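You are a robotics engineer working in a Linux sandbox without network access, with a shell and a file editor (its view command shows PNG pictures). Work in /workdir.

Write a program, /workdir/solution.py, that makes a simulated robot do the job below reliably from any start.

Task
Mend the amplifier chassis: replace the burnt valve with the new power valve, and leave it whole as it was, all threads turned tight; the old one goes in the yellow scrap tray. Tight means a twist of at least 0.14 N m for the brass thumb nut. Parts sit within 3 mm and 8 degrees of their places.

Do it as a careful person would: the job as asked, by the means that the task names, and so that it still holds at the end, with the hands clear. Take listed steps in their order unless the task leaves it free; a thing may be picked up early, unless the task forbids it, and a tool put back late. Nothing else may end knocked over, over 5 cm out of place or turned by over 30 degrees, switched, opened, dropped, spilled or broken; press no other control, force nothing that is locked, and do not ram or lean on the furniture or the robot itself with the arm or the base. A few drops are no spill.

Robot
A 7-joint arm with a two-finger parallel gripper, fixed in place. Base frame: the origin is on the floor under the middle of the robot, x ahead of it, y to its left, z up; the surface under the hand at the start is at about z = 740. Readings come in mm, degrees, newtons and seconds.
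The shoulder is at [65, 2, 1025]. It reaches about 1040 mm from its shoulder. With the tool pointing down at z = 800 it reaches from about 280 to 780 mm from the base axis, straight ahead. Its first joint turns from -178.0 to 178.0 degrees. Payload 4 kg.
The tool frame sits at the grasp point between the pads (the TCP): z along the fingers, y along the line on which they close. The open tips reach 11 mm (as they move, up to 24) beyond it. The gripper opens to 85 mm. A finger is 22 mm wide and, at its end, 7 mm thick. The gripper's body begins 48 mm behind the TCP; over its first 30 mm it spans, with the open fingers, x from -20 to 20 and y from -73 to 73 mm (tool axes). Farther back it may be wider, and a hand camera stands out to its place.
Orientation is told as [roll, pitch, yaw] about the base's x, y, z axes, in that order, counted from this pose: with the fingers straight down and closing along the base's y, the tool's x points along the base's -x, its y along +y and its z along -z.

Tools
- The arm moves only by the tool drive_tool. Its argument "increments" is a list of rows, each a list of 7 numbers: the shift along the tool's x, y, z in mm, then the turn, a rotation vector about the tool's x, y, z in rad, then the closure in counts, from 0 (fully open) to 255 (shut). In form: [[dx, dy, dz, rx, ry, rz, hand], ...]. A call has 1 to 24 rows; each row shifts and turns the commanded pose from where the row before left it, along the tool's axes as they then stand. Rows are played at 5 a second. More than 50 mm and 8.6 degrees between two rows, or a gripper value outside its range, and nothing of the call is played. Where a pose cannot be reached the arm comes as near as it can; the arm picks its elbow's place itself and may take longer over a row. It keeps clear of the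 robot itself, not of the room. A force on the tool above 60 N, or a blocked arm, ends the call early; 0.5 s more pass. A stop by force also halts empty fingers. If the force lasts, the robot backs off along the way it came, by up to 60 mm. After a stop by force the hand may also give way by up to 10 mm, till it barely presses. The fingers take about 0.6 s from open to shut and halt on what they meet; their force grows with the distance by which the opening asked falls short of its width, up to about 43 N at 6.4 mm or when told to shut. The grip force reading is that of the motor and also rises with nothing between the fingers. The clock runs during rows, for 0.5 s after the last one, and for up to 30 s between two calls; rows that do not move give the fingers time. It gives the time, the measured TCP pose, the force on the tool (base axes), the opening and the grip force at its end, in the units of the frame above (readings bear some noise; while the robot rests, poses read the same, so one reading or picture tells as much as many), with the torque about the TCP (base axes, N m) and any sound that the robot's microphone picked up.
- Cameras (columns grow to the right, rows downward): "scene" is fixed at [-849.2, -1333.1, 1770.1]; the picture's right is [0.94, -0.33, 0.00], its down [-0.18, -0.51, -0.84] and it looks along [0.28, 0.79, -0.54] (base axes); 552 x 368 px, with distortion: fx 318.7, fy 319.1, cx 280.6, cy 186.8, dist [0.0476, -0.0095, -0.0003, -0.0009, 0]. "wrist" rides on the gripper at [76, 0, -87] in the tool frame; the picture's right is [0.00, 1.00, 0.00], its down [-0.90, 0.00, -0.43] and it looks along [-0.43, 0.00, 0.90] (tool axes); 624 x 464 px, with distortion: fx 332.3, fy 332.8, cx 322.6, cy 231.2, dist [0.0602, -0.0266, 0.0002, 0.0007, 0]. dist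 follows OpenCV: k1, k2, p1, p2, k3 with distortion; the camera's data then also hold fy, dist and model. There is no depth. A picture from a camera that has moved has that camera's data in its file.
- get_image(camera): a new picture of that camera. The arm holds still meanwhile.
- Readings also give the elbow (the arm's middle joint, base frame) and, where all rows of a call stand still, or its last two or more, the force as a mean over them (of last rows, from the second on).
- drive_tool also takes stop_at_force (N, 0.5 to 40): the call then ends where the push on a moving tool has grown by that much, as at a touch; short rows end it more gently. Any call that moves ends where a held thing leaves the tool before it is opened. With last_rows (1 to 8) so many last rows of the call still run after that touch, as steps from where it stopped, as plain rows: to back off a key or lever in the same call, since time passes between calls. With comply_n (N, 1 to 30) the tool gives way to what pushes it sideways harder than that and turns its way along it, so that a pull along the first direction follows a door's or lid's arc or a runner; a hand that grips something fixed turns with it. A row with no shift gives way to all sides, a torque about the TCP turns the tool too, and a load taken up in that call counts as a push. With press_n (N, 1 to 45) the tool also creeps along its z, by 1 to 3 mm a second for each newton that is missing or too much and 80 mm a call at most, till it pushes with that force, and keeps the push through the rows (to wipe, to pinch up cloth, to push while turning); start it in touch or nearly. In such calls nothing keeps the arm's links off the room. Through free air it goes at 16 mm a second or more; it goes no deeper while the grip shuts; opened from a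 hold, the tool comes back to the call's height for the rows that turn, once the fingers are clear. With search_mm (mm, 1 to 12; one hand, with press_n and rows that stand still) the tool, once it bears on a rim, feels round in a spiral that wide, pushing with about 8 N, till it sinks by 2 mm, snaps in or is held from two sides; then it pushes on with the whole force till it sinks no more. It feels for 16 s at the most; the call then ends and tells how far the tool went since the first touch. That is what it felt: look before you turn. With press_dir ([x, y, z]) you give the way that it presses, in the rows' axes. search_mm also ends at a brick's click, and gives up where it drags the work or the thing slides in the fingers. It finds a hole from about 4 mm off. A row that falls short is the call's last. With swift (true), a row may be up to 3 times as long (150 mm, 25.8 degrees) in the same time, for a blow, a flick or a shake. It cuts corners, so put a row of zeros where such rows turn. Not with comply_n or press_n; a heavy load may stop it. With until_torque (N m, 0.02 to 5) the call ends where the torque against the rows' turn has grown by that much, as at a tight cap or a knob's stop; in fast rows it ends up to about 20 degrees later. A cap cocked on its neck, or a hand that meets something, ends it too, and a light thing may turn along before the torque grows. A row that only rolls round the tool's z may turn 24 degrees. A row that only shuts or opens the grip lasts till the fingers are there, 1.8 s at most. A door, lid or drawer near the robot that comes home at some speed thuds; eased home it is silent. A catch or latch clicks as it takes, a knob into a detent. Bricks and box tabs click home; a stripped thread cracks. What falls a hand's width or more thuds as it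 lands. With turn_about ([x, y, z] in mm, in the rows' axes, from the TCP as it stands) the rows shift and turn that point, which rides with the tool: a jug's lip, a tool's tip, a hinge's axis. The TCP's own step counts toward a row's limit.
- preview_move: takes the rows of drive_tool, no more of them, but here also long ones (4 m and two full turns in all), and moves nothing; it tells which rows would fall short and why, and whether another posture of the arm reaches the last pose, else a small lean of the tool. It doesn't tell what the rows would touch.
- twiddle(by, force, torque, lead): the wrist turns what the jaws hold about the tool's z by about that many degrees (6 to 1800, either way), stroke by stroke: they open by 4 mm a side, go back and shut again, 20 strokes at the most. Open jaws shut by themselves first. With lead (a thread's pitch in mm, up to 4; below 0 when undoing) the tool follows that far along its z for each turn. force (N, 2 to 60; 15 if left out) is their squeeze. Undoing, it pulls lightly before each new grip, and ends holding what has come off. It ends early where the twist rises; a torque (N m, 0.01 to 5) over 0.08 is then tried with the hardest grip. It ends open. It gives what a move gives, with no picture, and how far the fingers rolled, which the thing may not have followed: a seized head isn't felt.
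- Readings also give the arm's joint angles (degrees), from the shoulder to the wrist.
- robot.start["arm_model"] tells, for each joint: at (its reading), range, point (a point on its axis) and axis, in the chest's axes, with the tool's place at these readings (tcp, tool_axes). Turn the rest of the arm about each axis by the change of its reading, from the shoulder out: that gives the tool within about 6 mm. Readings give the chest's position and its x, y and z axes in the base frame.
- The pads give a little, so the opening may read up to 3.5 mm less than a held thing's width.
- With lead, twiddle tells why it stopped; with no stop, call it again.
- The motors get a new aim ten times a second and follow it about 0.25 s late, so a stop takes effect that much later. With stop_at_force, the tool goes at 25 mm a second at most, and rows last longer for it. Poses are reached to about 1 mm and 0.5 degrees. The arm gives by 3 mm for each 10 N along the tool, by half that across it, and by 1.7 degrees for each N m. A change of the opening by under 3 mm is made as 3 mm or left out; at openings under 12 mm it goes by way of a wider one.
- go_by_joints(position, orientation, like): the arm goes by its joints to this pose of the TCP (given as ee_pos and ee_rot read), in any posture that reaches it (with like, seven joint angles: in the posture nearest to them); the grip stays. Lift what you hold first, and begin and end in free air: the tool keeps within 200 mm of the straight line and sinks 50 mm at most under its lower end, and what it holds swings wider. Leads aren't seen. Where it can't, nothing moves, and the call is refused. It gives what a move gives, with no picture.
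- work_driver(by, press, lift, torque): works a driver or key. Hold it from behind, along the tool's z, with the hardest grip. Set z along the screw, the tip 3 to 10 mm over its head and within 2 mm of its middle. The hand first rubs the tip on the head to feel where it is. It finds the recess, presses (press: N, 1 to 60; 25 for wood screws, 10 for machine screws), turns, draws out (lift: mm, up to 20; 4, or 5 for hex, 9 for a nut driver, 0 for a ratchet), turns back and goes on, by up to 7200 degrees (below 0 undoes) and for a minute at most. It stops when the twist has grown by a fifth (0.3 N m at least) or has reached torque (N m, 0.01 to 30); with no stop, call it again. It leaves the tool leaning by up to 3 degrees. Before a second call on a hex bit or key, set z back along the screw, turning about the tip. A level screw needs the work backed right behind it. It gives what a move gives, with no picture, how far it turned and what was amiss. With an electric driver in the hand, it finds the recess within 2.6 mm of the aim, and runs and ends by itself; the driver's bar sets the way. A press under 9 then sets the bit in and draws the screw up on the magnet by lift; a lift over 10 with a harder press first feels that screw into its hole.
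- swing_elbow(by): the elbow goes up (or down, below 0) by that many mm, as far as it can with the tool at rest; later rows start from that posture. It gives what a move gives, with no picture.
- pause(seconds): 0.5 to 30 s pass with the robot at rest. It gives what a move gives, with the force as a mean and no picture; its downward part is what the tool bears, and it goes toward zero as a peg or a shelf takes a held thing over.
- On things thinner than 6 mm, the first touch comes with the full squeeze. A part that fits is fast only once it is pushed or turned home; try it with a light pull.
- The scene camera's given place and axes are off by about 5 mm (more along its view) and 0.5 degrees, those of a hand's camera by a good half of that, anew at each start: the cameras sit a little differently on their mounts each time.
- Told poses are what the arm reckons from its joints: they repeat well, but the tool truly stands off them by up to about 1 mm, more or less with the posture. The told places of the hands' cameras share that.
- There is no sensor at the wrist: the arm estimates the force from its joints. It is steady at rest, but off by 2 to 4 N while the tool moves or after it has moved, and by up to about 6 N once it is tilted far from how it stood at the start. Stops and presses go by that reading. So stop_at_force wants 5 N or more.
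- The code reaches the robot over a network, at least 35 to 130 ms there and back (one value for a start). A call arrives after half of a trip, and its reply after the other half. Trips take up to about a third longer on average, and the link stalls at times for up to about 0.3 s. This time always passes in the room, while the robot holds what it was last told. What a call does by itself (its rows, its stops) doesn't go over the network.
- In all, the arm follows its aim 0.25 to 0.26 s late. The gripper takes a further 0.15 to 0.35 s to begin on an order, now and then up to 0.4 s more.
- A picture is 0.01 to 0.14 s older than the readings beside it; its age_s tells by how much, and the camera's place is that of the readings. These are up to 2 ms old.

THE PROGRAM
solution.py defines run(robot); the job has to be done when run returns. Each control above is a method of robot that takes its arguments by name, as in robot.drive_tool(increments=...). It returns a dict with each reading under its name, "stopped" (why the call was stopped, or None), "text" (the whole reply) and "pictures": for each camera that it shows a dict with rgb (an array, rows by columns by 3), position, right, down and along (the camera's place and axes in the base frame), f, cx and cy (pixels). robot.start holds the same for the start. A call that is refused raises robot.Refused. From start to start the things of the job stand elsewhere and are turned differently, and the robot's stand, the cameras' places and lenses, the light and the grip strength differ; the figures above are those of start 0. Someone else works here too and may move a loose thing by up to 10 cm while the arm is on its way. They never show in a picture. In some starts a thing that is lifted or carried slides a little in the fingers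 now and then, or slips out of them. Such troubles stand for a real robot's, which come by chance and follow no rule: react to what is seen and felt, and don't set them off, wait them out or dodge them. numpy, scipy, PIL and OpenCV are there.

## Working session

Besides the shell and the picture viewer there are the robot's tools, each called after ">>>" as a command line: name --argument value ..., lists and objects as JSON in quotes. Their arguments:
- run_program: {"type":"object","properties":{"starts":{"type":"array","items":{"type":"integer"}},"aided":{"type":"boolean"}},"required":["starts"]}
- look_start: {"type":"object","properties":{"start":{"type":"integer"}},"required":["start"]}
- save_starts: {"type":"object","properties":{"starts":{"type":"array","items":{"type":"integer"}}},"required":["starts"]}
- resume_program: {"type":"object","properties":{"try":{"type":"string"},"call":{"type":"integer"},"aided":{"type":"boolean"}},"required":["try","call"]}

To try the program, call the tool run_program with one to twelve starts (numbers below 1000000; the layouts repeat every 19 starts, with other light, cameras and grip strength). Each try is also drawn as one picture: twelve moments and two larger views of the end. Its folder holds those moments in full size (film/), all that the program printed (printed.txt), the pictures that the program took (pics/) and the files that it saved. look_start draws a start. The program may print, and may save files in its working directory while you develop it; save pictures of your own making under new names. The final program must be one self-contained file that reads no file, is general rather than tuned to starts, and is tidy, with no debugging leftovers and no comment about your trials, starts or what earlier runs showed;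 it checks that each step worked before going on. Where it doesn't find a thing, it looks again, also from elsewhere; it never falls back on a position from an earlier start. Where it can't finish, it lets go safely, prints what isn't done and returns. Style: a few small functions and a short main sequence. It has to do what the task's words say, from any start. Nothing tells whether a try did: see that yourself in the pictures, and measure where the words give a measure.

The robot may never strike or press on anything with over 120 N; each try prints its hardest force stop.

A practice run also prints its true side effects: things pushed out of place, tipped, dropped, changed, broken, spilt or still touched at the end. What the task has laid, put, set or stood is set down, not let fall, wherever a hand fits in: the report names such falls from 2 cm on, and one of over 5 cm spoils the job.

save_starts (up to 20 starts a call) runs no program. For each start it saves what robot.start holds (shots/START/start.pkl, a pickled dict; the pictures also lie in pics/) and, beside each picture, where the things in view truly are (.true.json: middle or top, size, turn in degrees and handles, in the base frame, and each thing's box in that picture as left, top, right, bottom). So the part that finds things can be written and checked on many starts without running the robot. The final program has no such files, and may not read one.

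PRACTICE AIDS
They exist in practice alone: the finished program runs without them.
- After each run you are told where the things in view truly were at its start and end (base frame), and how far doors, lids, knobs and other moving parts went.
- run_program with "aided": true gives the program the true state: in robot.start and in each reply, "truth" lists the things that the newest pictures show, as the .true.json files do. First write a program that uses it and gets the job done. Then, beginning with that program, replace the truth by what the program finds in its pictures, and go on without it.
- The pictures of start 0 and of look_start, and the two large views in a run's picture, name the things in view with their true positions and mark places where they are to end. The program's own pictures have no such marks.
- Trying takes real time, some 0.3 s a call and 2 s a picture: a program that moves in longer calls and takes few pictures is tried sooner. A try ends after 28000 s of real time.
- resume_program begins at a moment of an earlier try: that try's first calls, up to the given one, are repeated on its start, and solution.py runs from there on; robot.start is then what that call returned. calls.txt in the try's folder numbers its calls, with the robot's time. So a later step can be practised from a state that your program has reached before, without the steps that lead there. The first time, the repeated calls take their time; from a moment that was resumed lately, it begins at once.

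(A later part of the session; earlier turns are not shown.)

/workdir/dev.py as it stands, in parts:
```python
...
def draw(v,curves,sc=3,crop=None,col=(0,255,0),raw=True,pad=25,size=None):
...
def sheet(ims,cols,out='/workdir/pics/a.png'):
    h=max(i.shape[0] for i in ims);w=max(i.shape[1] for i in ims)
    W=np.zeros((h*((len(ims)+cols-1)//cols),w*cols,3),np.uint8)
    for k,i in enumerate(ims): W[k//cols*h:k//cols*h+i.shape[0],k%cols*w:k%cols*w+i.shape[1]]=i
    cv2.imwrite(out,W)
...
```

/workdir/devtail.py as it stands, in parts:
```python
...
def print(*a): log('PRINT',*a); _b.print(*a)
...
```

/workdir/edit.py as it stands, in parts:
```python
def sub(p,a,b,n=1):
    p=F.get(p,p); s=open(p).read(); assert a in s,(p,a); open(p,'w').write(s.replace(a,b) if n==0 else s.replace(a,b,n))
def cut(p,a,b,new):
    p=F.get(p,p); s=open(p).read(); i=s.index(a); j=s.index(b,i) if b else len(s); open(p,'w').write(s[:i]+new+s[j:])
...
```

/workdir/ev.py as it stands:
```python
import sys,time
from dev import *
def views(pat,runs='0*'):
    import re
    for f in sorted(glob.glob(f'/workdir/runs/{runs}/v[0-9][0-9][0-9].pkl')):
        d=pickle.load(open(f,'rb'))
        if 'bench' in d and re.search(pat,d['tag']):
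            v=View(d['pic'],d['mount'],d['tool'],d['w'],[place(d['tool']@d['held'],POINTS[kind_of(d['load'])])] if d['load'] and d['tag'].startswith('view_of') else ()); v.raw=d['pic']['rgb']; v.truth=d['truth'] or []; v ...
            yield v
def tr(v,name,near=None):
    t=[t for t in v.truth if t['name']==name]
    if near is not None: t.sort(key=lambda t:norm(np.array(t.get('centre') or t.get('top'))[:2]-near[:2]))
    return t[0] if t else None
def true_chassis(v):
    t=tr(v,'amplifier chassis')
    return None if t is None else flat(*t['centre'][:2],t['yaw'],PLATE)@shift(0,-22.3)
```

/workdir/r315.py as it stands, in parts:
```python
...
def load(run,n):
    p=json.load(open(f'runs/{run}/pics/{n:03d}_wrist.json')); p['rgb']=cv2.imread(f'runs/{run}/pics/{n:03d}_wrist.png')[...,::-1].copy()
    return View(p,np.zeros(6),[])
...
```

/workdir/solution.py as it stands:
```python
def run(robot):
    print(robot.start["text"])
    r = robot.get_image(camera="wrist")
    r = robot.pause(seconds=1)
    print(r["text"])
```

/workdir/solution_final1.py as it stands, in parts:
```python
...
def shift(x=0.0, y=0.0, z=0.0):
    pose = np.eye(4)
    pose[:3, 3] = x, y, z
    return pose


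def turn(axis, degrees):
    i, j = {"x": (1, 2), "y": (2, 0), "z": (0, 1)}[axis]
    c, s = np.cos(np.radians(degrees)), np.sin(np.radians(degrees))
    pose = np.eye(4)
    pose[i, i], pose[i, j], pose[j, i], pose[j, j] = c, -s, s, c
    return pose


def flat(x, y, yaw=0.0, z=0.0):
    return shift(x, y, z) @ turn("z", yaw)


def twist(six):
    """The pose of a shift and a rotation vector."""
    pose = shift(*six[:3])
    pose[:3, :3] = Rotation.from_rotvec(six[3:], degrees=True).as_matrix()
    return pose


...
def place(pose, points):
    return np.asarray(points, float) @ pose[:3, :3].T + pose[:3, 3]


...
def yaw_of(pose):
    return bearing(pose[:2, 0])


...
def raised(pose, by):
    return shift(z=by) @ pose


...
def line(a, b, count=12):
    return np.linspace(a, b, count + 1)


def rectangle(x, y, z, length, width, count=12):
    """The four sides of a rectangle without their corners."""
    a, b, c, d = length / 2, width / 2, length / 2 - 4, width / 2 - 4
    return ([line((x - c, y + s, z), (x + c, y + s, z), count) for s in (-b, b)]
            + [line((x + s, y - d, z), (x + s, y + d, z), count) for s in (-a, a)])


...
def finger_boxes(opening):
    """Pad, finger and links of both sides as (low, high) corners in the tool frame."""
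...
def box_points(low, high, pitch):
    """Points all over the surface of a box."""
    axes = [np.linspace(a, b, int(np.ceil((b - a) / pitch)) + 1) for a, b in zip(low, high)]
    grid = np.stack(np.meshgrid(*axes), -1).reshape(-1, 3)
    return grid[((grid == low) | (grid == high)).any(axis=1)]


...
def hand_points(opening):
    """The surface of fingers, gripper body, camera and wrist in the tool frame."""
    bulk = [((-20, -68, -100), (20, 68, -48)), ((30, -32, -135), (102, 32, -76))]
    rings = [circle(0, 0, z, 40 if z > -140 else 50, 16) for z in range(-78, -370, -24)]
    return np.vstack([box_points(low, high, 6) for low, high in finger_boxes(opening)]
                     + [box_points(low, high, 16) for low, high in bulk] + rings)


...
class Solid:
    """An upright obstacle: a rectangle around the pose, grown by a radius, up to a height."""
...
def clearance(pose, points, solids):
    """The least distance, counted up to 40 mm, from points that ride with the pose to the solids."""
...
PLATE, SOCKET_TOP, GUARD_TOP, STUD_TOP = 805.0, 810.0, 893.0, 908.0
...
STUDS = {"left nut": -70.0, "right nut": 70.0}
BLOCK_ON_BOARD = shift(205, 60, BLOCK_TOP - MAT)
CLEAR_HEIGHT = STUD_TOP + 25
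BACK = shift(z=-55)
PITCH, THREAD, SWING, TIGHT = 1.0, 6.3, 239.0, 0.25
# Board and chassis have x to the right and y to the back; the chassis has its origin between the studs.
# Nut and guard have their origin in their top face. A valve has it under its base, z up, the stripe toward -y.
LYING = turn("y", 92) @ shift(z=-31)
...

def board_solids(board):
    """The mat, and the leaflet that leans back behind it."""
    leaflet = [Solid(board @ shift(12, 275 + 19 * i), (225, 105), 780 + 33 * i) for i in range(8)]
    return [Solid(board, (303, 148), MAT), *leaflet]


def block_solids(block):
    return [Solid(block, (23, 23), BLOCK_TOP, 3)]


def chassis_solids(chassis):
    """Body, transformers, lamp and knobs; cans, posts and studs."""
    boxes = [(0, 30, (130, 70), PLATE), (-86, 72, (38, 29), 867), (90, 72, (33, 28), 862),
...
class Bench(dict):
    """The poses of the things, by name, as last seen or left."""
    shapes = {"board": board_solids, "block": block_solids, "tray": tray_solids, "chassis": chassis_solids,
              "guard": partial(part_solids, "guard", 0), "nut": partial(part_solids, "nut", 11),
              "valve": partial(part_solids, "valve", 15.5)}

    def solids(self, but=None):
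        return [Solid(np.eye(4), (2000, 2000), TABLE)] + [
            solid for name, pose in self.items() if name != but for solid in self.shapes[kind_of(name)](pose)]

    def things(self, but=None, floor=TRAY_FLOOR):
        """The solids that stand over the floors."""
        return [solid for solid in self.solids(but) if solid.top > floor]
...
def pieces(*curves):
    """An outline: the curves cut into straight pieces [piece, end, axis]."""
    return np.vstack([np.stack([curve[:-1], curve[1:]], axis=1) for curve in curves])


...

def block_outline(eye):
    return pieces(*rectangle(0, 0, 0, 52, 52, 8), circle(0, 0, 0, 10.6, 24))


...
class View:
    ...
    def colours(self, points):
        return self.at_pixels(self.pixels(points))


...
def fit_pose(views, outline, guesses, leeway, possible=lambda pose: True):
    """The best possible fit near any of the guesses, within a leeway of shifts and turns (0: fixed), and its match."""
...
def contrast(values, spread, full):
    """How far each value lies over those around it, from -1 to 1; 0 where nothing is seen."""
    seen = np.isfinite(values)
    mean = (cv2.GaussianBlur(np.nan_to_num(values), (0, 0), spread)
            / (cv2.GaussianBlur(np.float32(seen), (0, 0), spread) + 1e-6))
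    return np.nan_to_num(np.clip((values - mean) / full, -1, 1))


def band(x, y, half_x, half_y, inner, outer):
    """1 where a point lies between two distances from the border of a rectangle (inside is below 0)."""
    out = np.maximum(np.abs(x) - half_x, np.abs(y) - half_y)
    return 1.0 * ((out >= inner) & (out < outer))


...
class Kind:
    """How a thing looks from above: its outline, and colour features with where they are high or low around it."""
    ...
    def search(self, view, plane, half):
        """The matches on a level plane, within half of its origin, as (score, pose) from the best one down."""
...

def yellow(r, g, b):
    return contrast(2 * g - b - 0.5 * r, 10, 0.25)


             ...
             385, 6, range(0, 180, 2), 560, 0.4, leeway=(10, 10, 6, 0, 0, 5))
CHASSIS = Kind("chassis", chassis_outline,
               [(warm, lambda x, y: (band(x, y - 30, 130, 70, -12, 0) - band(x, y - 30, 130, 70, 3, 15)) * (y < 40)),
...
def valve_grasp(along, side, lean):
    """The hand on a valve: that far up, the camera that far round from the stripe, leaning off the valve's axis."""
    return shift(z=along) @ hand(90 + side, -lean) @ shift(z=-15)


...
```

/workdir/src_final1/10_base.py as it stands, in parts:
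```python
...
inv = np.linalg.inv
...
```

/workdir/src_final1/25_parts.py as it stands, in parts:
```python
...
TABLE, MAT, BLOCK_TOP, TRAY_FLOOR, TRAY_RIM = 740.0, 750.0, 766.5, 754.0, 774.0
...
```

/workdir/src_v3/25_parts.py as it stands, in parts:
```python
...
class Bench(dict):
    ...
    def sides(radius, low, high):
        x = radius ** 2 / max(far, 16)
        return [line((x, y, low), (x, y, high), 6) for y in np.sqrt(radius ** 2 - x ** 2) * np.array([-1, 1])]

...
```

```bash
cd /workdir && cp solution_final1.py solution.py && cat edit.py | head -20; cat mock.py; python3 - <<'E'
from dev import *
ch=flat(0,0,0,PLATE); sol=chassis_solids(ch)
tool=ch@shift(28,0,5)@valve_grasp(48,90,45)
fine=np.vstack([hand_points(36),box_points((-20,-68,-100),(20,68,-48),6)])
print(clearance(tool,hand_points(36),sol),clearance(tool,fine,sol),len(hand_points(36)))
tool=ch@shift(28,0,5)@valve_grasp(48,-90,45)
print(clearance(tool,hand_points(36),sol),clearance(tool,fine,sol))
E
```

```text
def sub(p,a,b,n=1):
    p=F.get(p,p); s=open(p).read(); assert a in s,(p,a); open(p,'w').write(s.replace(a,b) if n==0 else s.replace(a,b,n))
def cut(p,a,b,new):
    p=F.get(p,p); s=open(p).read(); i=s.index(a); j=s.index(b,i) if b else len(s); open(p,'w').write(s[:i]+new+s[j:])
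F=dict(B='src/10_base.py',R='src/20_hand.py',P='src/25_parts.py',V='src/30_view.py',A='src/40_arm.py',F='src/50_find.py',H='src/60_handle.py',J='src/70_job.py')
"""planning check without the simulator: mock.py LAYOUT[,stripe[,flip]] ..."""
import sys,time,json
from dev import *
exec(compile(''.join(open(f).read() for f in sorted(glob.glob('/workdir/src/[0-9]*.py'))),'solution.py','exec'))
W={}; OUT=[]
AX={1:-177,3:-5,6:120,8:-57,13:-1,16:5,17:-38}
def world(i,stripe=0,flipdome=0):
    t=things(i); b=true_board(i)
    if 'amplifier board' in t: c,y=t['amplifier board'][0]; b=flat(*c[:2],y)
    if i==6: b=flat(*place(flat(437,469,-47),(-200,-122,0))[:2],-47)
    b=raised(b,MAT); W.clear(); W['board']=b; W['block']=b@BLOCK_ON_BOARD
    c,y=t['red valve guard'][0]; W['chassis']=ch=flat(*c[:2],y,PLATE)
    c,y=t['yellow scrap tray inside'][0]; W['tray']=flat(*c[:2],y,770)
    c,y=t['spare'][0]
    W['new valve']=flat(*W['block'][:2,3],y,BLOCK_TOP) if c[2]>780 else flat(*c[:2],AX.get(i,y+85+190*flipdome),765.1)@LYING@turn('z',stripe)
    W['guard']=ch@shift(z=GUARD_TOP-PLATE); W['burnt valve']=ch@shift(28,0,5); W['good valve']=ch@shift(-28,0,5)
    for n,x in STUDS.items(): W[n]=ch@shift(x,0,NUT_TOP-PLATE)
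class Robot:
    class Refused(Exception): pass
    def __init__(s,i):
        st=pickle.load(open(f'shots/{i}/start.pkl','rb')); s.start=st; s.cmd=tool_of(st['ee_pos'],st['ee_rot']); s.w=85.3; s.q=np.array(st['joint angles']); s.t=0; s.n=0; s.shut=21
    def reply(s,stopped=None,**k):
        s.n+=1
        return dict(ee_pos=s.cmd[:3,3].tolist(),ee_rot=Rotation.from_matrix((s.cmd@DOWN)[:3,:3]).as_euler('xyz',degrees=True),gripper_width=s.w,stopped=stopped,text='snap',**{'joint angles':s.q,'fingers rolled':10},**k)
    def drive_tool(s,increments,stop_at_force=None,**o):
        assert len(increments)<=24; json.dumps([increments,o])
        for r in increments:
            assert norm(r[:3])<=50 and (np.degrees(norm(r[3:6]))<=8.6 or (norm(r[:5])<1e-9 and np.degrees(abs(r[5]))<=24)) and 0<=r[6]<=255,r
            new=s.cmd@twist(np.r_[r[:3],np.degrees(r[3:6])])
            qs=joint_angles([new],np.arange(-60,61,10))[:,0]; ok=np.all((qs>JOINT_LOW)&(qs<JOINT_HIGH),axis=1)
            if not ok.any(): print('   SHORT',new[:3,3],sys._getframe(2).f_code.co_name,sys._getframe(3).f_code.co_name); return s.reply('fell short')
            d=np.where(ok,np.abs(np.nan_to_num(qs)-s.q).max(1),1e9)
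            if d.min()>60: print('   JUMP',s.q,qs[d.argmin()],sys._getframe(2).f_code.co_name,sys._getframe(3).f_code.co_name)
            s.q=qs[d.argmin()]; s.cmd=new; s.t+=.2
            s.w=85.3*(1-r[6]/255) if r[6]<255 else s.shut
        s.t+=.5
        if stop_at_force==7 and ARM.load:
            s.cmd=raised(s.cmd,5 if sys._getframe(2).f_code.co_name=='put_down' else 3); return s.reply('touch')
        return s.reply()
    def go_by_joints(s,position,orientation,like):
        json.dumps([position,orientation,like])
        if mast_room(np.linspace(s.q,like,12)).min()<-20: print('   REFUSED',s.q.round(),np.round(like)); raise s.Refused('mast')
        s.cmd=tool_of(position,orientation); s.t+=np.abs(s.q-like).max()/20+.5; s.q=np.array(like); return s.reply()
    def twiddle(s,by,**o):
        json.dumps([by,o]); s.t+=25; s.w=21 if by<0 else 31
        return s.reply('it has come off' if by<0 else 'the torque')
class V:
    def __init__(s,arm): s.camera=arm.pose@CAMERA
Arm.look=lambda self,past_load=False:V(self)
_hold,_rel,_reach,_lift=Arm.hold,Arm.release,reach_for,lift
HELD=[None]; DROP={}
def hold(self,name,pose):
    if self.load is None: HELD[0]=inv(self.pose)@(W[name] if 'valve' in name else pose)
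    _hold(self,name,pose)
def settled(n,p):
    """how a part that is let go comes to rest"""
    k=kind_of(n)
    if k=='valve' and (is_upright(p) or p[2,3]>800): return p
    if k=='valve':
        a=bearing(p[:2,2]); c=place(p,(0,0,31)); q=flat(*c[:2],a,765.1+4*(norm(c[:2]-W['tray'][:2,3])<50))@LYING; roll=bearing((inv(q)@p)[:2,0]); return q@turn('z',roll)
    if k=='nut':
        t=tilt_of(p); t=0 if t<36 else 47 if t<62 else 90 if t<142 else 180
        return ARM.bench.rest(n,shift(*place(p,(0,0,-6.5)))@turn('z',bearing(p[:2,2]) if t%180 else yaw_of(p))@turn('y',t)@shift(z=6.5),lowest(n,p)+5) if not ARM.bench.is_mounted(n) else p
    if ARM.bench.is_mounted(n): return p
    t=tilt_of(p); q=flat(*place(p,(0,0,-8.5))[:2],yaw_of(p),800)
    roll=90*np.sign(p[2,1]) if abs(p[2,1])>.85 else 0 if t<90 else 180
    q=shift(*(unit(p[:2,0])*84*(1-norm(p[:2,0]))*np.sign(p[2,0])))@q
    return ARM.bench.rest(n,q@turn('x',roll)@shift(z=8.5),755)
def rel(self):
    n=self.load; pose=self.pose@HELD[0]; tool=self.pose
    p=place(inv(W['board']),self.carried[:3,3]); OUT.append(f'put {n.split()[0]}({p[0]:.0f},{p[1]:.0f})t{180-tilt_of(tool):.0f}'+(f' askew{askew(n,pose):.0f}' if askew(n,pose)>8 and not is_upright(pose)|('valve' not in n) or 'valve' not in n and askew(n,pose)>8 else ''))
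    _rel(self); W[n]=settled(n,pose)
def reach_for(arm,name,grasps):
    _reach(arm,name,grasps); g=inv(arm.bench[name])@arm.pose
    arm.robot.shut=np.ptp(place(inv(g),POINTS[kind_of(name)])[:,1])-1.5
    if 'valve' in name or askew(name,arm.bench[name])>5: OUT.append(f'take {name.split()[0]} lean{180-tilt_of(g):.0f} tilt{180-tilt_of(arm.pose):.0f} z{place(g,(0,0,15))[2]:.0f}')
def lift(arm):
    _lift(arm); n=arm.load
    if n in DROP and DROP[n][0]==0:
        W[n]=DROP.pop(n)[1]; arm.load=None; arm.bench[n]=W[n]; OUT.append('DROP '+n); raise Failed('dropped')
    if n in DROP: DROP[n][0]-=1
Arm.hold,Arm.release=hold,rel
def find(arm,kind,guess):
    arm.view_of(guess[:3,3],kind.distance); return W[kind.name]
def find_lying(arm,name):
    p=W[name]; arm.view_of((p@inv(USUAL[kind_of(name)]))[:3,3],PARTS[name].distance)
    if askew(name,p)>5: arm.view_of(p[:3,3],PARTS[name].distance,30)
    if 'valve' in name: return flat(*place(p,(0,0,31))[:2],bearing(p[:2,2]),place(p,(0,0,31))[2])@LYING
    return p
def sight(view,name,pose):
    if name=='new valve' and is_upright(pose) and not is_upright(W[name]): raise Failed('x')
    return pose
def with_stripe(view,valve):
    v=ARM.pose@HELD[0] if ARM.load else W['new valve']
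    return valve@turn('z',bearing((inv(valve)@v)[:2,0])) if abs(wrap(bearing(place(inv(v),view.camera[:3,3]))+90))<38 else None
Kind.search=lambda self,view,guess,half:iter([(1,guess)])
Kind.sight=lambda self,view,guess,half:guess
def fit_pose(views,outline,guesses,*a):
    if sys._getframe(1).f_code.co_name=='find_in_socket': n=sys._getframe(1).f_locals['name']; return W[n],1.*is_upright(W[n])
    if sys._getframe(1).f_code.co_name=='find_in_block': return guesses[0],1.*is_upright(W['new valve'])
    return guesses[0],1
def survey(arm):
    b=arm.bench; arm.view_of(W['board'][:3,3],560)
    for n in ('board','chassis'): b[n]=W[n]
    b['guard']=W['guard']; find(arm,CHASSIS,b['chassis'])
    near=min(map(b.seat,STUDS),key=lambda p:norm(p[:2,3]))
    for side,height in ((60,140),(60,55),(-60,55),(-120,110)): arm.travel(shift(*near[:3,3])@shift(z=height)@hand(outward(near)+side))
    b.update(W); b['new valve']=b['block']
_fs=find_stripe
def find_stripe(arm,valve):
    p=_fs(arm,valve); e=wrap(yaw_of(p)-yaw_of(W['new valve']))
    if abs(e)>1: OUT.append(f'GUESS{e:.0f}')
    return p
def tell_valves_apart(arm): arm.view_of(arm.bench.on_chassis(0,GUARD_TOP)[:3,3],200)
_init=Arm.__init__
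def init(self,*a):
    global ARM
    _init(self,*a); ARM=self
Arm.__init__=init
if __name__=='__main__':
  for a in sys.argv[1:]:
    i,stripe,fl=(list(map(int,a.split(',')))+[0,0])[:3]
    world(i,stripe,fl); r=Robot(i); OUT.clear(); t0=time.time()
    run(r)
    print(a,f'sim {r.t:.0f} calls {r.n} cpu {time.time()-t0:.0f}',' | '.join(OUT if len(OUT)<18 else OUT[:9]+OUT[-1:]),flush=True)
4.3599843129974305 -0.4968025551799018 1551
-2.048823996706915 -2.048823996706915
```

```bash
cd /workdir && cat > t100.py <<'E'
from ev import *
L=pickle.load(open('leaf.pkl','rb'))
ims=[];seen=set();n=0
for v in views('^view_of<find_board','0[23]*'):
    n+=1
    i=int(v.id.split('start')[1].split(':')[0])%19
    if i in seen: continue
    seen.add(i)
    P=raised(L[i][1],742)@shift(y=-94)@turn('x',60.3)
    ims.append((i,draw(v,[place(P,c) for c in rectangle(0,151,0,420,303,20)],crop=(0,0,624,464),sc=0.62)))
print(n,len(ims))
sheet([im for _,im in sorted(ims,key=lambda a:a[0])],4)
E
python3 t100.py
```

```text
129 19
```

View /workdir/pics/a.png

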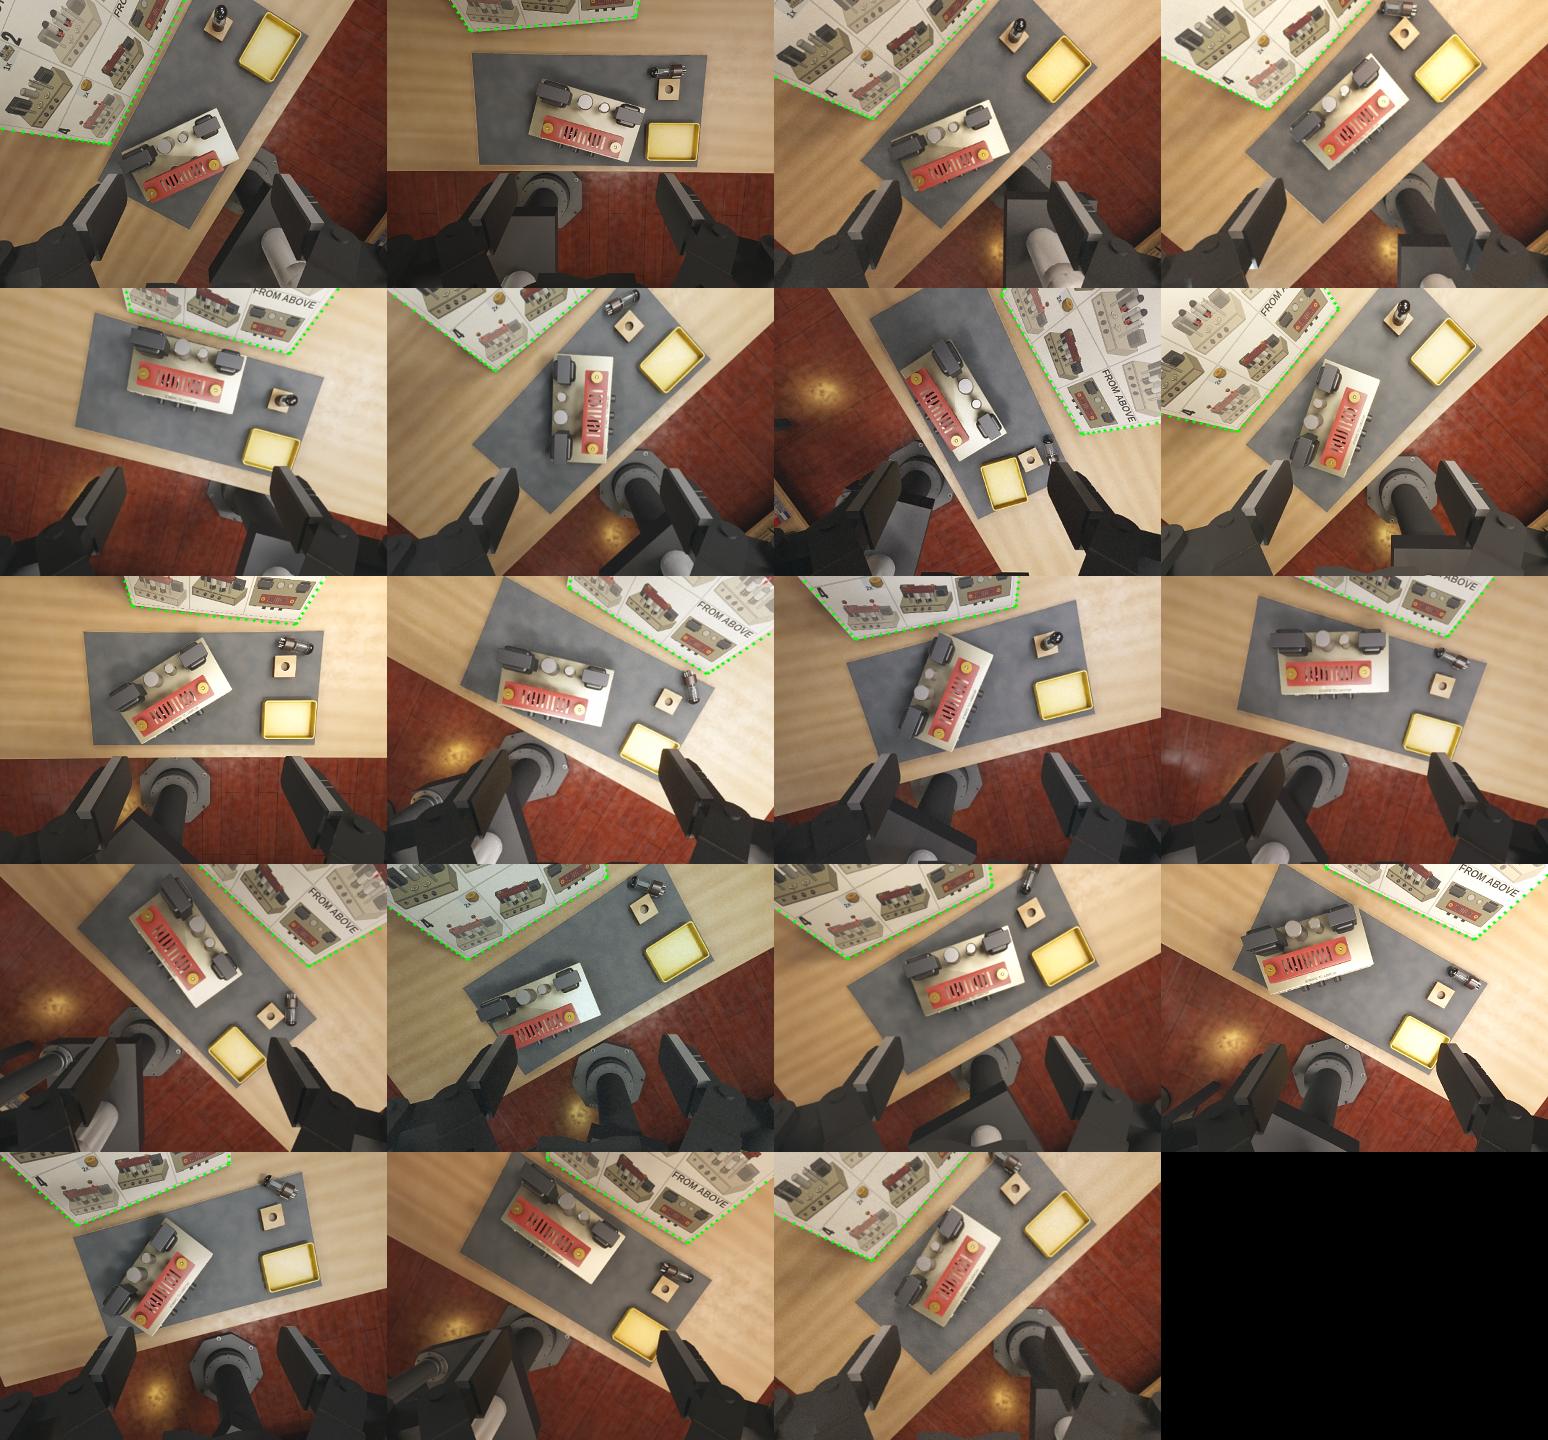

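```bash
cd /workdir && python3 - <<'E'
from edit import *
sub('R','''    return np.vstack([box_points(low, high, 6) for low, high in finger_boxes(opening)]
                     + [box_points(low, high, 16) for low, high in bulk] + rings)''','''    return np.vstack([box_points(low, high, 6) for low, high in finger_boxes(opening) + bulk] + rings)''')
cut('P','def board_solids','def block_solids','''def board_solids(board):
    return [Solid(board, (303, 148), MAT)]


def leaflet_solids(leaflet):
    """Steps that cover the sheet, the more closely the lower they are."""
    edges = place(LEAFLET_SHEET, [(0, 305 * part ** 1.7, 0) for part in np.linspace(0, 1, 11)])
    return [Solid(leaflet @ shift(y=low[1] + 100), (210, 100), TABLE + high[2], 2 + low[2] / 30)
            for low, high in zip(edges, edges[1:])]


''')
sub('P','''BLOCK_ON_BOARD = shift(205, 60, BLOCK_TOP - MAT)
''','''BLOCK_ON_BOARD = shift(205, 60, BLOCK_TOP - MAT)
LEAFLET_SHEET = shift(z=2) @ turn("x", 60.3)
''')
sub('P','''# Nut and guard have their origin in their top face.''','''# The leaflet leans back behind the board and has its origin in the middle of its foot.
# Nut and guard have their origin in their top face.''')
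sub('P','''    shapes = {"board": board_solids, "block": block_solids, "tray": tray_solids, "chassis": chassis_solids,
              "guard": partial(part_solids, "guard", 0), "nut": partial(part_solids, "nut", 11),
              "valve": partial(part_solids, "valve", 15.5)}''','''    shapes = {"board": board_solids, "leaflet": leaflet_solids, "block": block_solids, "tray": tray_solids,
              "chassis": chassis_solids, "guard": partial(part_solids, "guard", 0),
              "nut": partial(part_solids, "nut", 11), "valve": partial(part_solids, "valve", 15.5)}''')
sub('P','''def block_outline(eye):''','''def leaflet_outline(eye):
    """The foot of the sheet and the lower part of its sides."""
    foot, _, *sides = rectangle(0, 50, 0, 420, 100, 20)
    return place(LEAFLET_SHEET, pieces(foot, *sides))


def block_outline(eye):''')
sub('V','''CHASSIS = Kind(''','''LEAFLET = Kind("leaflet", leaflet_outline,
               [(warm, lambda x, y: band(x, y + 10, 200, 7, -7, 0) - band(x, y - 10, 200, 7, -7, 0)),
                (warm, lambda x, y: band(np.abs(x) - 238, y - 15, 15, 15, -15, 0)
                 - band(np.abs(x) - 195, y - 15, 12, 12, -12, 0))],
               265, 4, range(-16, 17, 1), 560, 0.3, leeway=(10, 10, 0, 0, 0, 3))
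CHASSIS = Kind(''')
E
cat > t101.py <<'E'
from ev import *
L=pickle.load(open('leaf.pkl','rb'))
rows=[]
for v in views('^view_of<find_board','0[23]*'):
    run=v.id.split(':')[0]; i=int(run.split('start')[1])%19
    true=raised(L[i][1],740)@shift(y=-94)
    if 'board' not in pickle.load(open(f'runs/{run}/v{int(v.id[-3:])+1:03d}.pkl','rb'))['bench']: continue
    board=pickle.load(open(f'runs/{run}/v{int(v.id[-3:])+1:03d}.pkl','rb'))['bench']['board']
    t0=time.time()
    g=board@shift(0,190,TABLE-MAT)
    it=LEAFLET.search(v,g,160); s,p=next(it)
    e0=inv(true)@p
    try: mount=pickle.load(open(f'runs/{run}/v012.pkl','rb'))['mount']
    except Exception: continue
    f1,q1=fit_pose([v],leaflet_outline,[p],LEAFLET.leeway); e1=inv(true)@f1
    v.camera=v.told@twist(mount)
    f2,q2=fit_pose([v],leaflet_outline,[p],LEAFLET.leeway); e2=inv(true)@f2
    rows.append([s,*e0[:2,3],yaw_of(e0),q1,*e1[:2,3],yaw_of(e1),q2,*e2[:2,3],yaw_of(e2),time.time()-t0])
    if s<0.45 or np.abs(e0[:2,3]).max()>14 or np.abs(e2[:2,3]).max()>5 or q2<0.7: print(v.id,i,np.array(rows[-1]))
R=np.array(rows); print(len(R)); 
for f in (np.mean,np.std,np.min,np.max): print(f.__name__,f(R,axis=0))
E
python3 t101.py
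```

```text
020_start116:001 2 [ 0.45 -7.73 -5.41  0.02  1.   -0.65 -5.01 -0.22  1.    0.67 -2.94  0.    0.63]
020_start119:001 5 [  0.36  -2.17 -16.19  -3.66   1.    -0.17  -4.35  -0.31   1.    -0.22   0.6    0.15   0.85]
020_start125:001 11 [ 0.44  0.83 -8.19  0.67  1.   -4.26 -3.   -0.03  1.    0.52 -1.2   0.13  0.65]
020_start126:001 12 [   0.43   -1.19 -103.21  -15.21    0.53  -11.89 -101.46  -14.      0.62   -8.06 -101.79  -14.41    0.7 ]
020_start128:001 14 [ 0.75 -4.75 -0.55  0.2   0.94 -3.94  1.8  -0.18  0.86 -5.33 -2.48 -0.13  0.72]
020_start132:001 18 [ 0.41  1.5   7.5   2.19  1.   -1.07  1.57 -0.08  1.   -1.61  0.17  0.2   0.56]
021_start126:001 12 [   0.44  102.1  -114.47   -8.21    0.2   103.57 -116.88   -8.18    0.22   84.57 -113.19   -8.45    0.9 ]
021_start135:001 2 [ 0.44 -3.05 -5.27 -0.05  1.    4.24 -6.04 -0.12  1.   -1.63 -2.04 -0.05  0.49]
021_start136:001 3 [   0.47 -121.84  -71.41   -3.41    0.32 -126.64  -75.94   -4.31    0.3  -118.68  -75.84   -3.54    1.21]
021_start138:001 5 [  0.32  -4.93 -20.24  -3.35   1.    -2.28  -6.2   -0.04   1.    -3.32  -3.23   0.18   0.95]
021_start139:001 6 [  0.49   5.8    0.59   1.06   0.88 -14.3   -1.24  -0.47   0.88 -13.35  -0.9   -0.53   0.98]
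021_start141:001 8 [ 0.67  3.32  5.24  1.21  1.   -0.36  4.48  0.51  0.87  6.6   5.93  1.85  0.92]
023_start152:001 0 [  0.36 -10.03  -0.96   0.83   1.    -0.27  -7.29   0.33   1.    -1.88  -4.43   0.4    0.51]
023_start154:001 2 [ 0.45 -5.89 -6.19  0.42  1.   -2.56 -3.29  0.16  1.   -2.11 -3.03 -0.03  0.96]
023_start155:001 3 [   0.49 -126.13  -77.65   -3.58    0.3  -127.66  -81.02   -3.57    0.27 -125.68  -79.03   -3.45    1.25]
025_start164:001 12 [   0.44  100.81 -120.48   -9.24    0.25   98.93 -121.92   -8.87    0.28  100.56 -121.     -7.93    1.27]
025_start168:001 16 [  0.57 -21.92   5.1   -3.1    1.    -3.36  -1.62  -0.48   1.    -2.58   0.3   -0.22   1.1 ]
025_start170:001 18 [ 0.43  0.68 10.92  2.87  1.   -3.16  3.01 -0.49  1.   -2.88 -0.88 -0.34  1.04]
025_start171:001 0 [ 0.63 -5.85 -1.49  1.41  0.75 -7.59 -1.49  0.82  0.67 -2.6  -0.81  0.79  0.93]
025_start172:001 1 [  0.34  -5.23 -10.99   2.78   1.    -0.26  -0.72  -0.39   1.    -0.04   1.3   -0.58   0.88]
025_start173:001 2 [ 0.44 -5.42  1.27  0.4   1.    1.21  0.4   0.24  1.   -0.8  -1.6  -0.07  0.96]
025_start174:001 3 [   0.5  -132.36  -74.61   -3.53    0.3  -131.99  -75.18   -3.23    0.28 -143.17  -76.13   -4.67    1.15]
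026_start176:001 5 [ 0.38  0.87 -8.78 -3.53  1.    1.39  0.7  -0.17  1.    1.92 -2.02 -0.13  0.68]
026_start177:001 6 [   0.48   70.71 -157.57    0.18    0.25   71.84 -163.91   -0.91    0.23   65.87 -166.65   -0.23    1.07]
026_start183:001 12 [   0.45    1.51 -104.76  -15.17    0.57   -8.38 -103.66  -14.18    0.55  -10.64 -103.75  -14.29    1.36]
026_start187:001 16 [  0.42 -20.25  10.77  -3.19   1.     3.47   3.41  -0.34   1.    -1.1    0.36  -0.36   1.  ]
027_start188:001 17 [ 0.42 13.04  8.14  2.08  1.    2.69  4.92 -0.29  0.93  6.41  3.84  0.95  0.91]
027_start189:001 18 [ 0.41 -8.53 -8.27 -0.85  1.   -0.59 -8.04 -0.23  1.   -0.41 -2.22 -0.26  1.04]
027_start191:002 1 [   0.41   -6.36 -140.19  -19.09    0.23  -12.96 -141.33  -19.29    0.26   -0.71 -144.83  -19.9     1.15]
027_start193:001 3 [   0.52 -131.11  -71.32   -3.24    0.28 -131.85  -73.53   -3.18    0.32 -125.11  -76.83   -2.89    1.28]
027_start195:001 5 [  0.33  -5.66 -12.    -3.41   1.    -0.69  -2.05   0.     1.    -0.7   -1.2    0.16   0.67]
027_start202:001 12 [   0.47   -0.91 -107.96  -15.32    0.55   -5.48 -107.94  -14.17    0.66   -9.34 -104.43  -14.09    0.86]
028_start202:001 12 [   0.47   -0.58 -107.89  -15.3     0.64   -5.76 -107.95  -14.31    0.68   -8.73 -104.12  -14.31    0.96]
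028_start208:001 18 [ 0.45  2.24 10.52  2.99  1.   -1.03  2.14 -0.38  1.   -0.11 -0.26 -0.46  0.89]
028_start212:001 3 [   0.52 -120.3   -71.68   -3.77    0.28 -114.33  -75.77   -3.5     0.27 -125.85  -77.45   -3.58    0.87]
028_start214:001 5 [  0.34  -1.42 -19.56  -3.59   1.    -1.43  -9.46  -0.32   1.    -1.83  -3.77  -0.16   0.67]
028_start226:001 17 [ 0.4  18.87 12.18  1.8   0.98  5.44  6.14 -0.55  1.    2.85  2.09 -0.55  0.89]
028_start227:001 18 [ 0.42 -0.51  5.23  3.14  1.   -5.32 -1.27 -0.28  1.   -1.2  -0.81 -0.22  0.67]
029_start202:001 12 [   0.46   -0.64 -107.96  -15.3     0.59   -4.48 -108.31  -14.25    0.6    -7.35 -105.4   -14.08    1.13]
029_start214:001 5 [  0.34  -5.48 -20.11  -3.6    1.    -1.52  -9.37  -0.3    1.    -1.21  -3.18  -0.28   0.98]
029_start226:001 17 [ 0.42 14.65  8.48  1.79  0.95  5.45  6.07 -0.52  0.98  2.64  1.55 -0.57  0.94]
029_start227:001 18 [ 0.41 -0.7   5.12  3.16  1.   -5.6  -1.43 -0.31  1.   -1.96 -1.34 -0.2   0.63]
029_start231:001 3 [   0.48 -121.35  -70.6    -3.62    0.27 -125.26  -74.42   -2.86    0.27 -125.26  -74.42   -2.86    0.67]
030_start236:001 8 [ 0.56  5.36 -3.27  0.89  0.76 -9.58 -2.07  0.26  0.63 -0.44 -0.65  0.4   0.83]
030_start237:001 9 [ 0.68  2.31 -1.06  0.3   1.   -0.96  1.08 -0.16  0.89  0.02  5.42  0.24  0.99]
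030_start240:001 12 [ 0.43 21.71  4.73  3.44  1.    4.22 -3.63  0.06  1.    3.69 -3.2  -0.02  0.76]
030_start244:001 16 [  0.46 -23.2    3.69  -2.94   1.     0.52  -0.18  -0.31   1.    -2.22  -0.47  -0.26   0.93]
031_start236:001 8 [ 0.56  5.29 -3.32  0.94  0.72 -9.39 -2.06  0.31  0.63 -0.71 -0.51  0.62  1.25]
032_start236:001 8 [ 0.56  5.29 -3.36  0.94  0.76 -9.32 -2.03  0.3   0.64 -0.69 -0.1   0.5   0.89]
034_start301:001 16 [  0.49 -23.71   3.96  -2.89   1.    -1.11  -2.99  -0.24   1.    -2.41  -0.16  -0.3    0.58]
034_start302:001 17 [ 0.39 12.67  0.51  2.08  1.   -0.8  -4.71 -0.21  1.    0.12 -2.35 -0.28  0.78]
034_start303:001 18 [ 0.43  2.07  7.83  2.22  1.   -1.14  2.82 -0.19  1.   -2.59 -0.05  0.13  0.67]
034_start305:001 1 [   0.47   -9.43 -140.16  -19.57    0.25  -14.94 -141.09  -19.88    0.26  -15.46 -141.37  -19.46    1.02]
034_start306:001 2 [ 0.47 -4.49 -6.24 -0.    1.    2.94 -6.6  -0.16  1.   -1.57 -5.62 -0.19  0.91]
036_start320:001 16 [  0.51 -24.33   6.67  -2.8    1.    -5.37   0.2   -0.38   1.    -3.85   0.63  -0.07   1.03]
127
mean [  0.57  -5.01 -14.18  -1.01   0.87  -5.48 -14.17  -1.27   0.87  -4.89 -14.1   -1.19   0.87]
std [ 0.14 31.28 35.39  4.23  0.22 30.82 35.7   3.77  0.21 30.41 35.57  3.8   0.2 ]
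min [   0.32 -132.36 -157.57  -19.57    0.2  -131.99 -163.91  -19.88    0.22 -143.17 -166.65  -19.9     0.48]
max [  0.83 102.1   12.18   3.44   1.   103.57   6.14   0.87   1.   100.56   5.93   1.85   1.36]
```

```bash
cd /workdir && cat > t102.py <<'E'
from ev import *
L=pickle.load(open('leaf.pkl','rb'))
S={k:[] for k in ('paper','wood','mat')}
ims=[]
for n,v in enumerate(views('^view_of<find_board','0[23]*')):
    run=v.id.split(':')[0]; i=int(run.split('start')[1])%19
    true=raised(L[i][1],740)@shift(y=-94); B=raised(L[i][0],750)
    P={'paper':place(true@LEAFLET_SHEET,line((-190,12,0),(190,12,0),40)),'wood':place(true,np.vstack([line((-190,-10,0),(190,-10,0),30),line((-240,0,0),(-240,30,0),5),line((240,0,0),(240,30,0),5)])),'mat':place(B,line((-290,138,0),(290,138,0),40))}
    for k,p in P.items():
        c=np.log(v.colours(p[None])[0]+8); S[k].append([np.nanmedian(c[:,0]-c[:,2]),np.nanmedian(c[:,2]),np.nanmedian(c[:,1])])
    if n%16==0:
        x,y=np.meshgrid(np.arange(-240,240,.5),np.arange(60,-20,-.5)); ims.append(np.uint8(np.nan_to_num(v.colours(place(true@LEAFLET_SHEET,np.dstack([x,y,0*x])))).clip(0,255))[...,::-1])
for k in S: print(k,np.percentile(S[k],[0,5,50,95,100],axis=0).T)
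print(np.percentile(np.array(S['paper'])-S['mat'],[0,5,50,95,100],axis=0).T,np.percentile(np.array(S['paper'])-S['wood'],[0,5,50,95,100],axis=0).T)
sheet(ims,1)
E
python3 t102.py
```

```text
paper [[-0.04 -0.02  0.05  0.09  0.1 ]
 [ 4.92  5.02  5.29  5.45  5.58]
 [ 4.97  5.08  5.31  5.46  5.57]]
wood [[0.21 0.25 0.4  0.46 0.48]
 [4.4  4.5  4.77 5.06 5.16]
 [4.63 4.76 5.02 5.24 5.31]]
mat [[-0.09 -0.08 -0.03  0.02  0.11]
 [ 4.38  4.46  4.73  4.99  5.08]
 [ 4.39  4.45  4.72  4.97  5.06]]
[[-0.13  0.    0.08  0.12  0.15]
 [ 0.31  0.38  0.52  0.63  0.75]
 [ 0.37  0.43  0.57  0.68  0.79]] [[-0.44 -0.4  -0.34 -0.25 -0.2 ]
 [ 0.19  0.28  0.49  0.64  0.68]
 [ 0.03  0.13  0.29  0.41  0.48]]
```

View /workdir/pics/a.png

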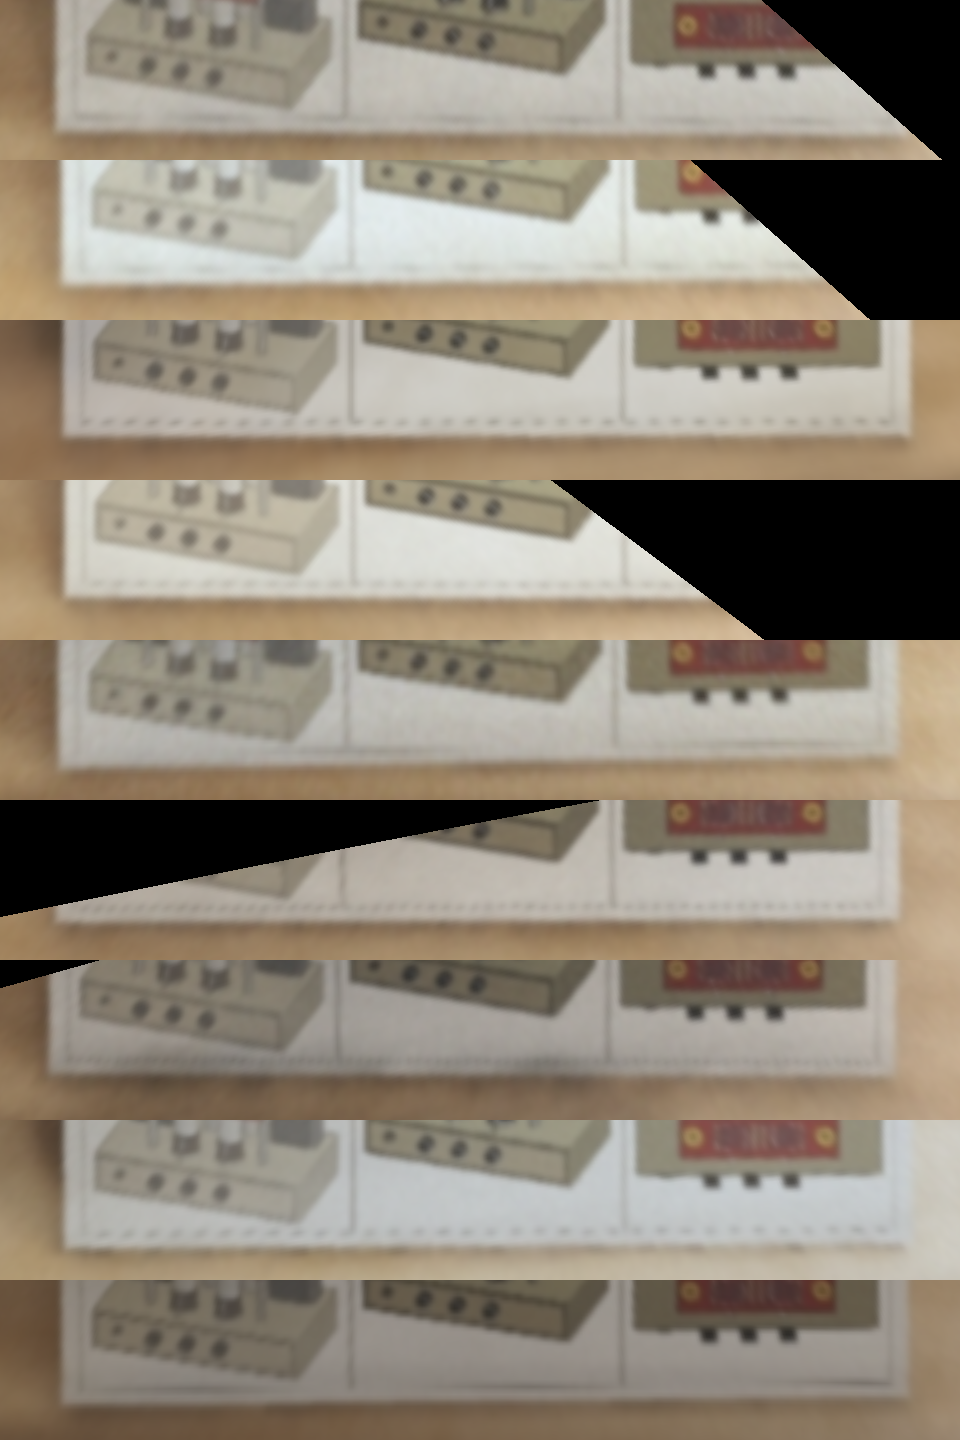

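```bash
cd /workdir && python3 - <<'E'
from edit import *
cut('V','LEAFLET = Kind','CHASSIS = Kind','''LEAFLET = Kind("leaflet", leaflet_outline,
               [(pale, lambda x, y: band(x, y - 10, 208, 9, -9, 0) - band(x, y + 12, 208, 9, -9, 0)),
                (pale, lambda x, y: band(np.abs(x) - 195, y - 14, 13, 13, -13, 0)
                 - band(np.abs(x) - 234, y - 8, 16, 16, -16, 0))],
               265, 4, range(-16, 17), 560, 0.2, 0.6, (10, 10, 0, 0, 0, 3))
''')
sub('V','''def yellow(r, g, b):''','''def pale(r, g, b):
    return contrast(2 * b - r, 12, 0.3)


def yellow(r, g, b):''')
E
sed -i 's/if s<0.45 or/if s<0.35 or/' t101.py; python3 t101.py
```

```text
020_start125:001 11 [ 0.4  19.79  5.4   4.67  0.62  8.39 10.48  4.9   1.    0.6  -1.2   0.14  0.95]
020_start126:001 12 [  0.45  37.66 105.81  -0.21   0.88  33.7   99.73   0.65   0.84  38.06  98.57  -0.04   0.68]
020_start128:001 14 [ 0.63 -5.11  3.43  0.2   0.98 -3.9   1.74 -0.2   0.88 -5.29 -2.48 -0.12  0.65]
021_start126:001 12 [  0.45  37.57 105.81  -0.21   0.88  33.51  99.74   0.68   0.88  38.17  97.64   0.62   1.09]
021_start139:001 6 [ 0.53 51.55 92.34  2.06  0.78 44.69 92.32  0.6   0.78 45.83 92.38  0.66  1.32]
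021_start141:001 8 [ 0.59  7.29  5.67  1.21  1.   -0.3   4.48  0.52  0.87  6.73  6.    1.9   1.01]
023_start154:001 2 [  0.64 -14.35   1.32  -1.58   1.    -2.61  -3.29   0.11   1.    -2.1   -2.98  -0.02   0.92]
023_start160:001 8 [0.75 7.69 3.68 0.73 0.74 6.07 1.63 0.1  0.83 8.52 5.33 1.75 0.96]
023_start163:001 11 [ 0.42 24.37  5.09  4.42  0.74 11.64  8.73  4.77  0.71 13.84 11.56  4.87  0.89]
025_start164:001 12 [  0.47  40.37  99.39  -0.24   0.68  38.4   98.17  -0.2    0.71  44.63 102.56   0.32   1.18]
025_start168:001 16 [  0.55 -17.95   4.67  -2.1    1.    -3.28  -1.61  -0.46   1.    -2.54   0.28  -0.21   0.55]
025_start169:001 17 [  0.55  -0.36  -0.71  -0.04   0.85 -15.57  -1.63  -0.34   0.85 -15.05  -0.58  -0.3    0.97]
025_start171:001 0 [ 0.69 -5.85 -1.49  1.41  0.75 -7.59 -1.49  0.82  0.67 -2.6  -0.81  0.79  1.27]
025_start172:001 1 [  0.29 196.49  -1.31  -0.22   0.42 203.83  -2.05  -0.37   0.44 188.95  -0.49  -0.56   1.1 ]
026_start177:001 6 [  0.49  45.34 106.37   3.18   0.3   52.3  107.28   1.31   0.32  50.56 101.28   1.36   1.36]
026_start179:001 8 [0.69 5.95 5.14 0.86 0.85 7.76 6.06 1.47 0.96 4.37 5.86 0.21 0.95]
026_start183:001 12 [ 0.45 46.42 87.52  4.83  0.77 42.3  84.08  3.86  0.72 40.24 84.32  3.65  1.19]
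026_start187:001 16 [  0.43 -15.84  14.31  -3.19   0.78  -6.62  10.75  -2.87   0.81 -11.52   7.81  -2.95   0.69]
027_start196:002 6 [  0.48  38.63 101.94   3.27   0.25  39.46 104.03   0.58   0.28  38.57 101.84   1.6    1.25]
027_start202:001 12 [ 0.44 45.41 92.16  1.68  0.82 41.42 90.51  1.22  0.84 36.32 96.24 -0.12  1.26]
028_start202:001 12 [ 0.44 45.65 92.25  1.7   0.81 40.36 93.5  -0.    0.84 37.22 96.64 -0.15  1.18]
028_start210:002 1 [  0.49   3.85   0.31   1.05   1.    -0.42  -0.26   0.18   0.86 -13.11  -1.11  -0.46   0.88]
029_start202:001 12 [ 0.44 42.08 96.59 -0.3   0.81 41.03 91.31  0.8   0.84 36.3  95.42 -0.02  0.87]
029_start230:001 2 [  0.64 -15.59   5.24  -1.89   1.    -6.33  -0.45  -0.26   1.    -3.1   -1.36   0.11   0.67]
030_start236:001 8 [  0.52   0.97   0.3   -0.11   0.76  -9.61  -2.09   0.26   0.76 -12.98  -0.53   0.37   0.63]
030_start237:001 9 [ 0.57  2.08  2.93  0.3   1.   -0.93  1.1  -0.16  0.87  0.06  5.42  0.25  0.59]
030_start239:001 11 [ 0.4  21.11  3.37  4.21  1.    0.02 -4.99 -0.49  1.    2.46  0.03 -0.13  1.1 ]
030_start240:001 12 [ 0.4  50.71 81.92  4.44  0.76 44.65 77.45  4.68  0.76 44.98 77.95  4.99  1.24]
030_start244:001 16 [  0.48 -22.78   7.67  -3.94   1.     0.6   -0.14  -0.29   1.    -2.2   -0.46  -0.25   0.97]
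031_start236:001 8 [ 0.52  5.29 -3.32 -0.06  0.7  -9.35 -2.04  0.29  0.63 -0.72 -0.55  0.62  1.22]
031_start243:001 15 [  0.73 -11.25   5.09  -1.18   0.92  -8.53  -0.22  -0.35   0.82  -8.57   8.18  -2.33   0.72]
032_start236:001 8 [ 0.52  5.29 -3.36 -0.06  0.72 -9.19 -1.98  0.3   0.64 -0.71 -0.07  0.5   0.7 ]
034_start301:001 16 [  0.5  -15.75   3.14  -1.89   1.    -1.05  -2.98  -0.21   1.    -2.38  -0.19  -0.31   0.57]
034_start306:001 2 [  0.61 -12.9    1.33  -2.     1.     2.78  -6.55  -0.17   1.    -1.62  -5.57  -0.22   0.53]
036_start320:001 16 [  0.53 -20.35   6.27  -1.8    1.    -5.35   0.2   -0.37   1.    -3.91   0.64  -0.07   0.67]
127
mean [ 0.57  3.93  9.17 -0.08  0.92  4.01  7.47  0.07  0.91  4.3   7.49  0.06  0.85]
std [ 0.11 22.84 27.3   1.65  0.13 21.9  27.11  0.96  0.13 20.54 27.14  0.89  0.22]
min [  0.29 -22.78  -8.88  -4.53   0.25 -15.57  -9.38  -2.87   0.28 -15.05  -5.57  -2.95   0.48]
max [  0.79 196.49 106.37   4.83   1.   203.83 107.28   4.9    1.   188.95 102.56   4.99   1.36]
```

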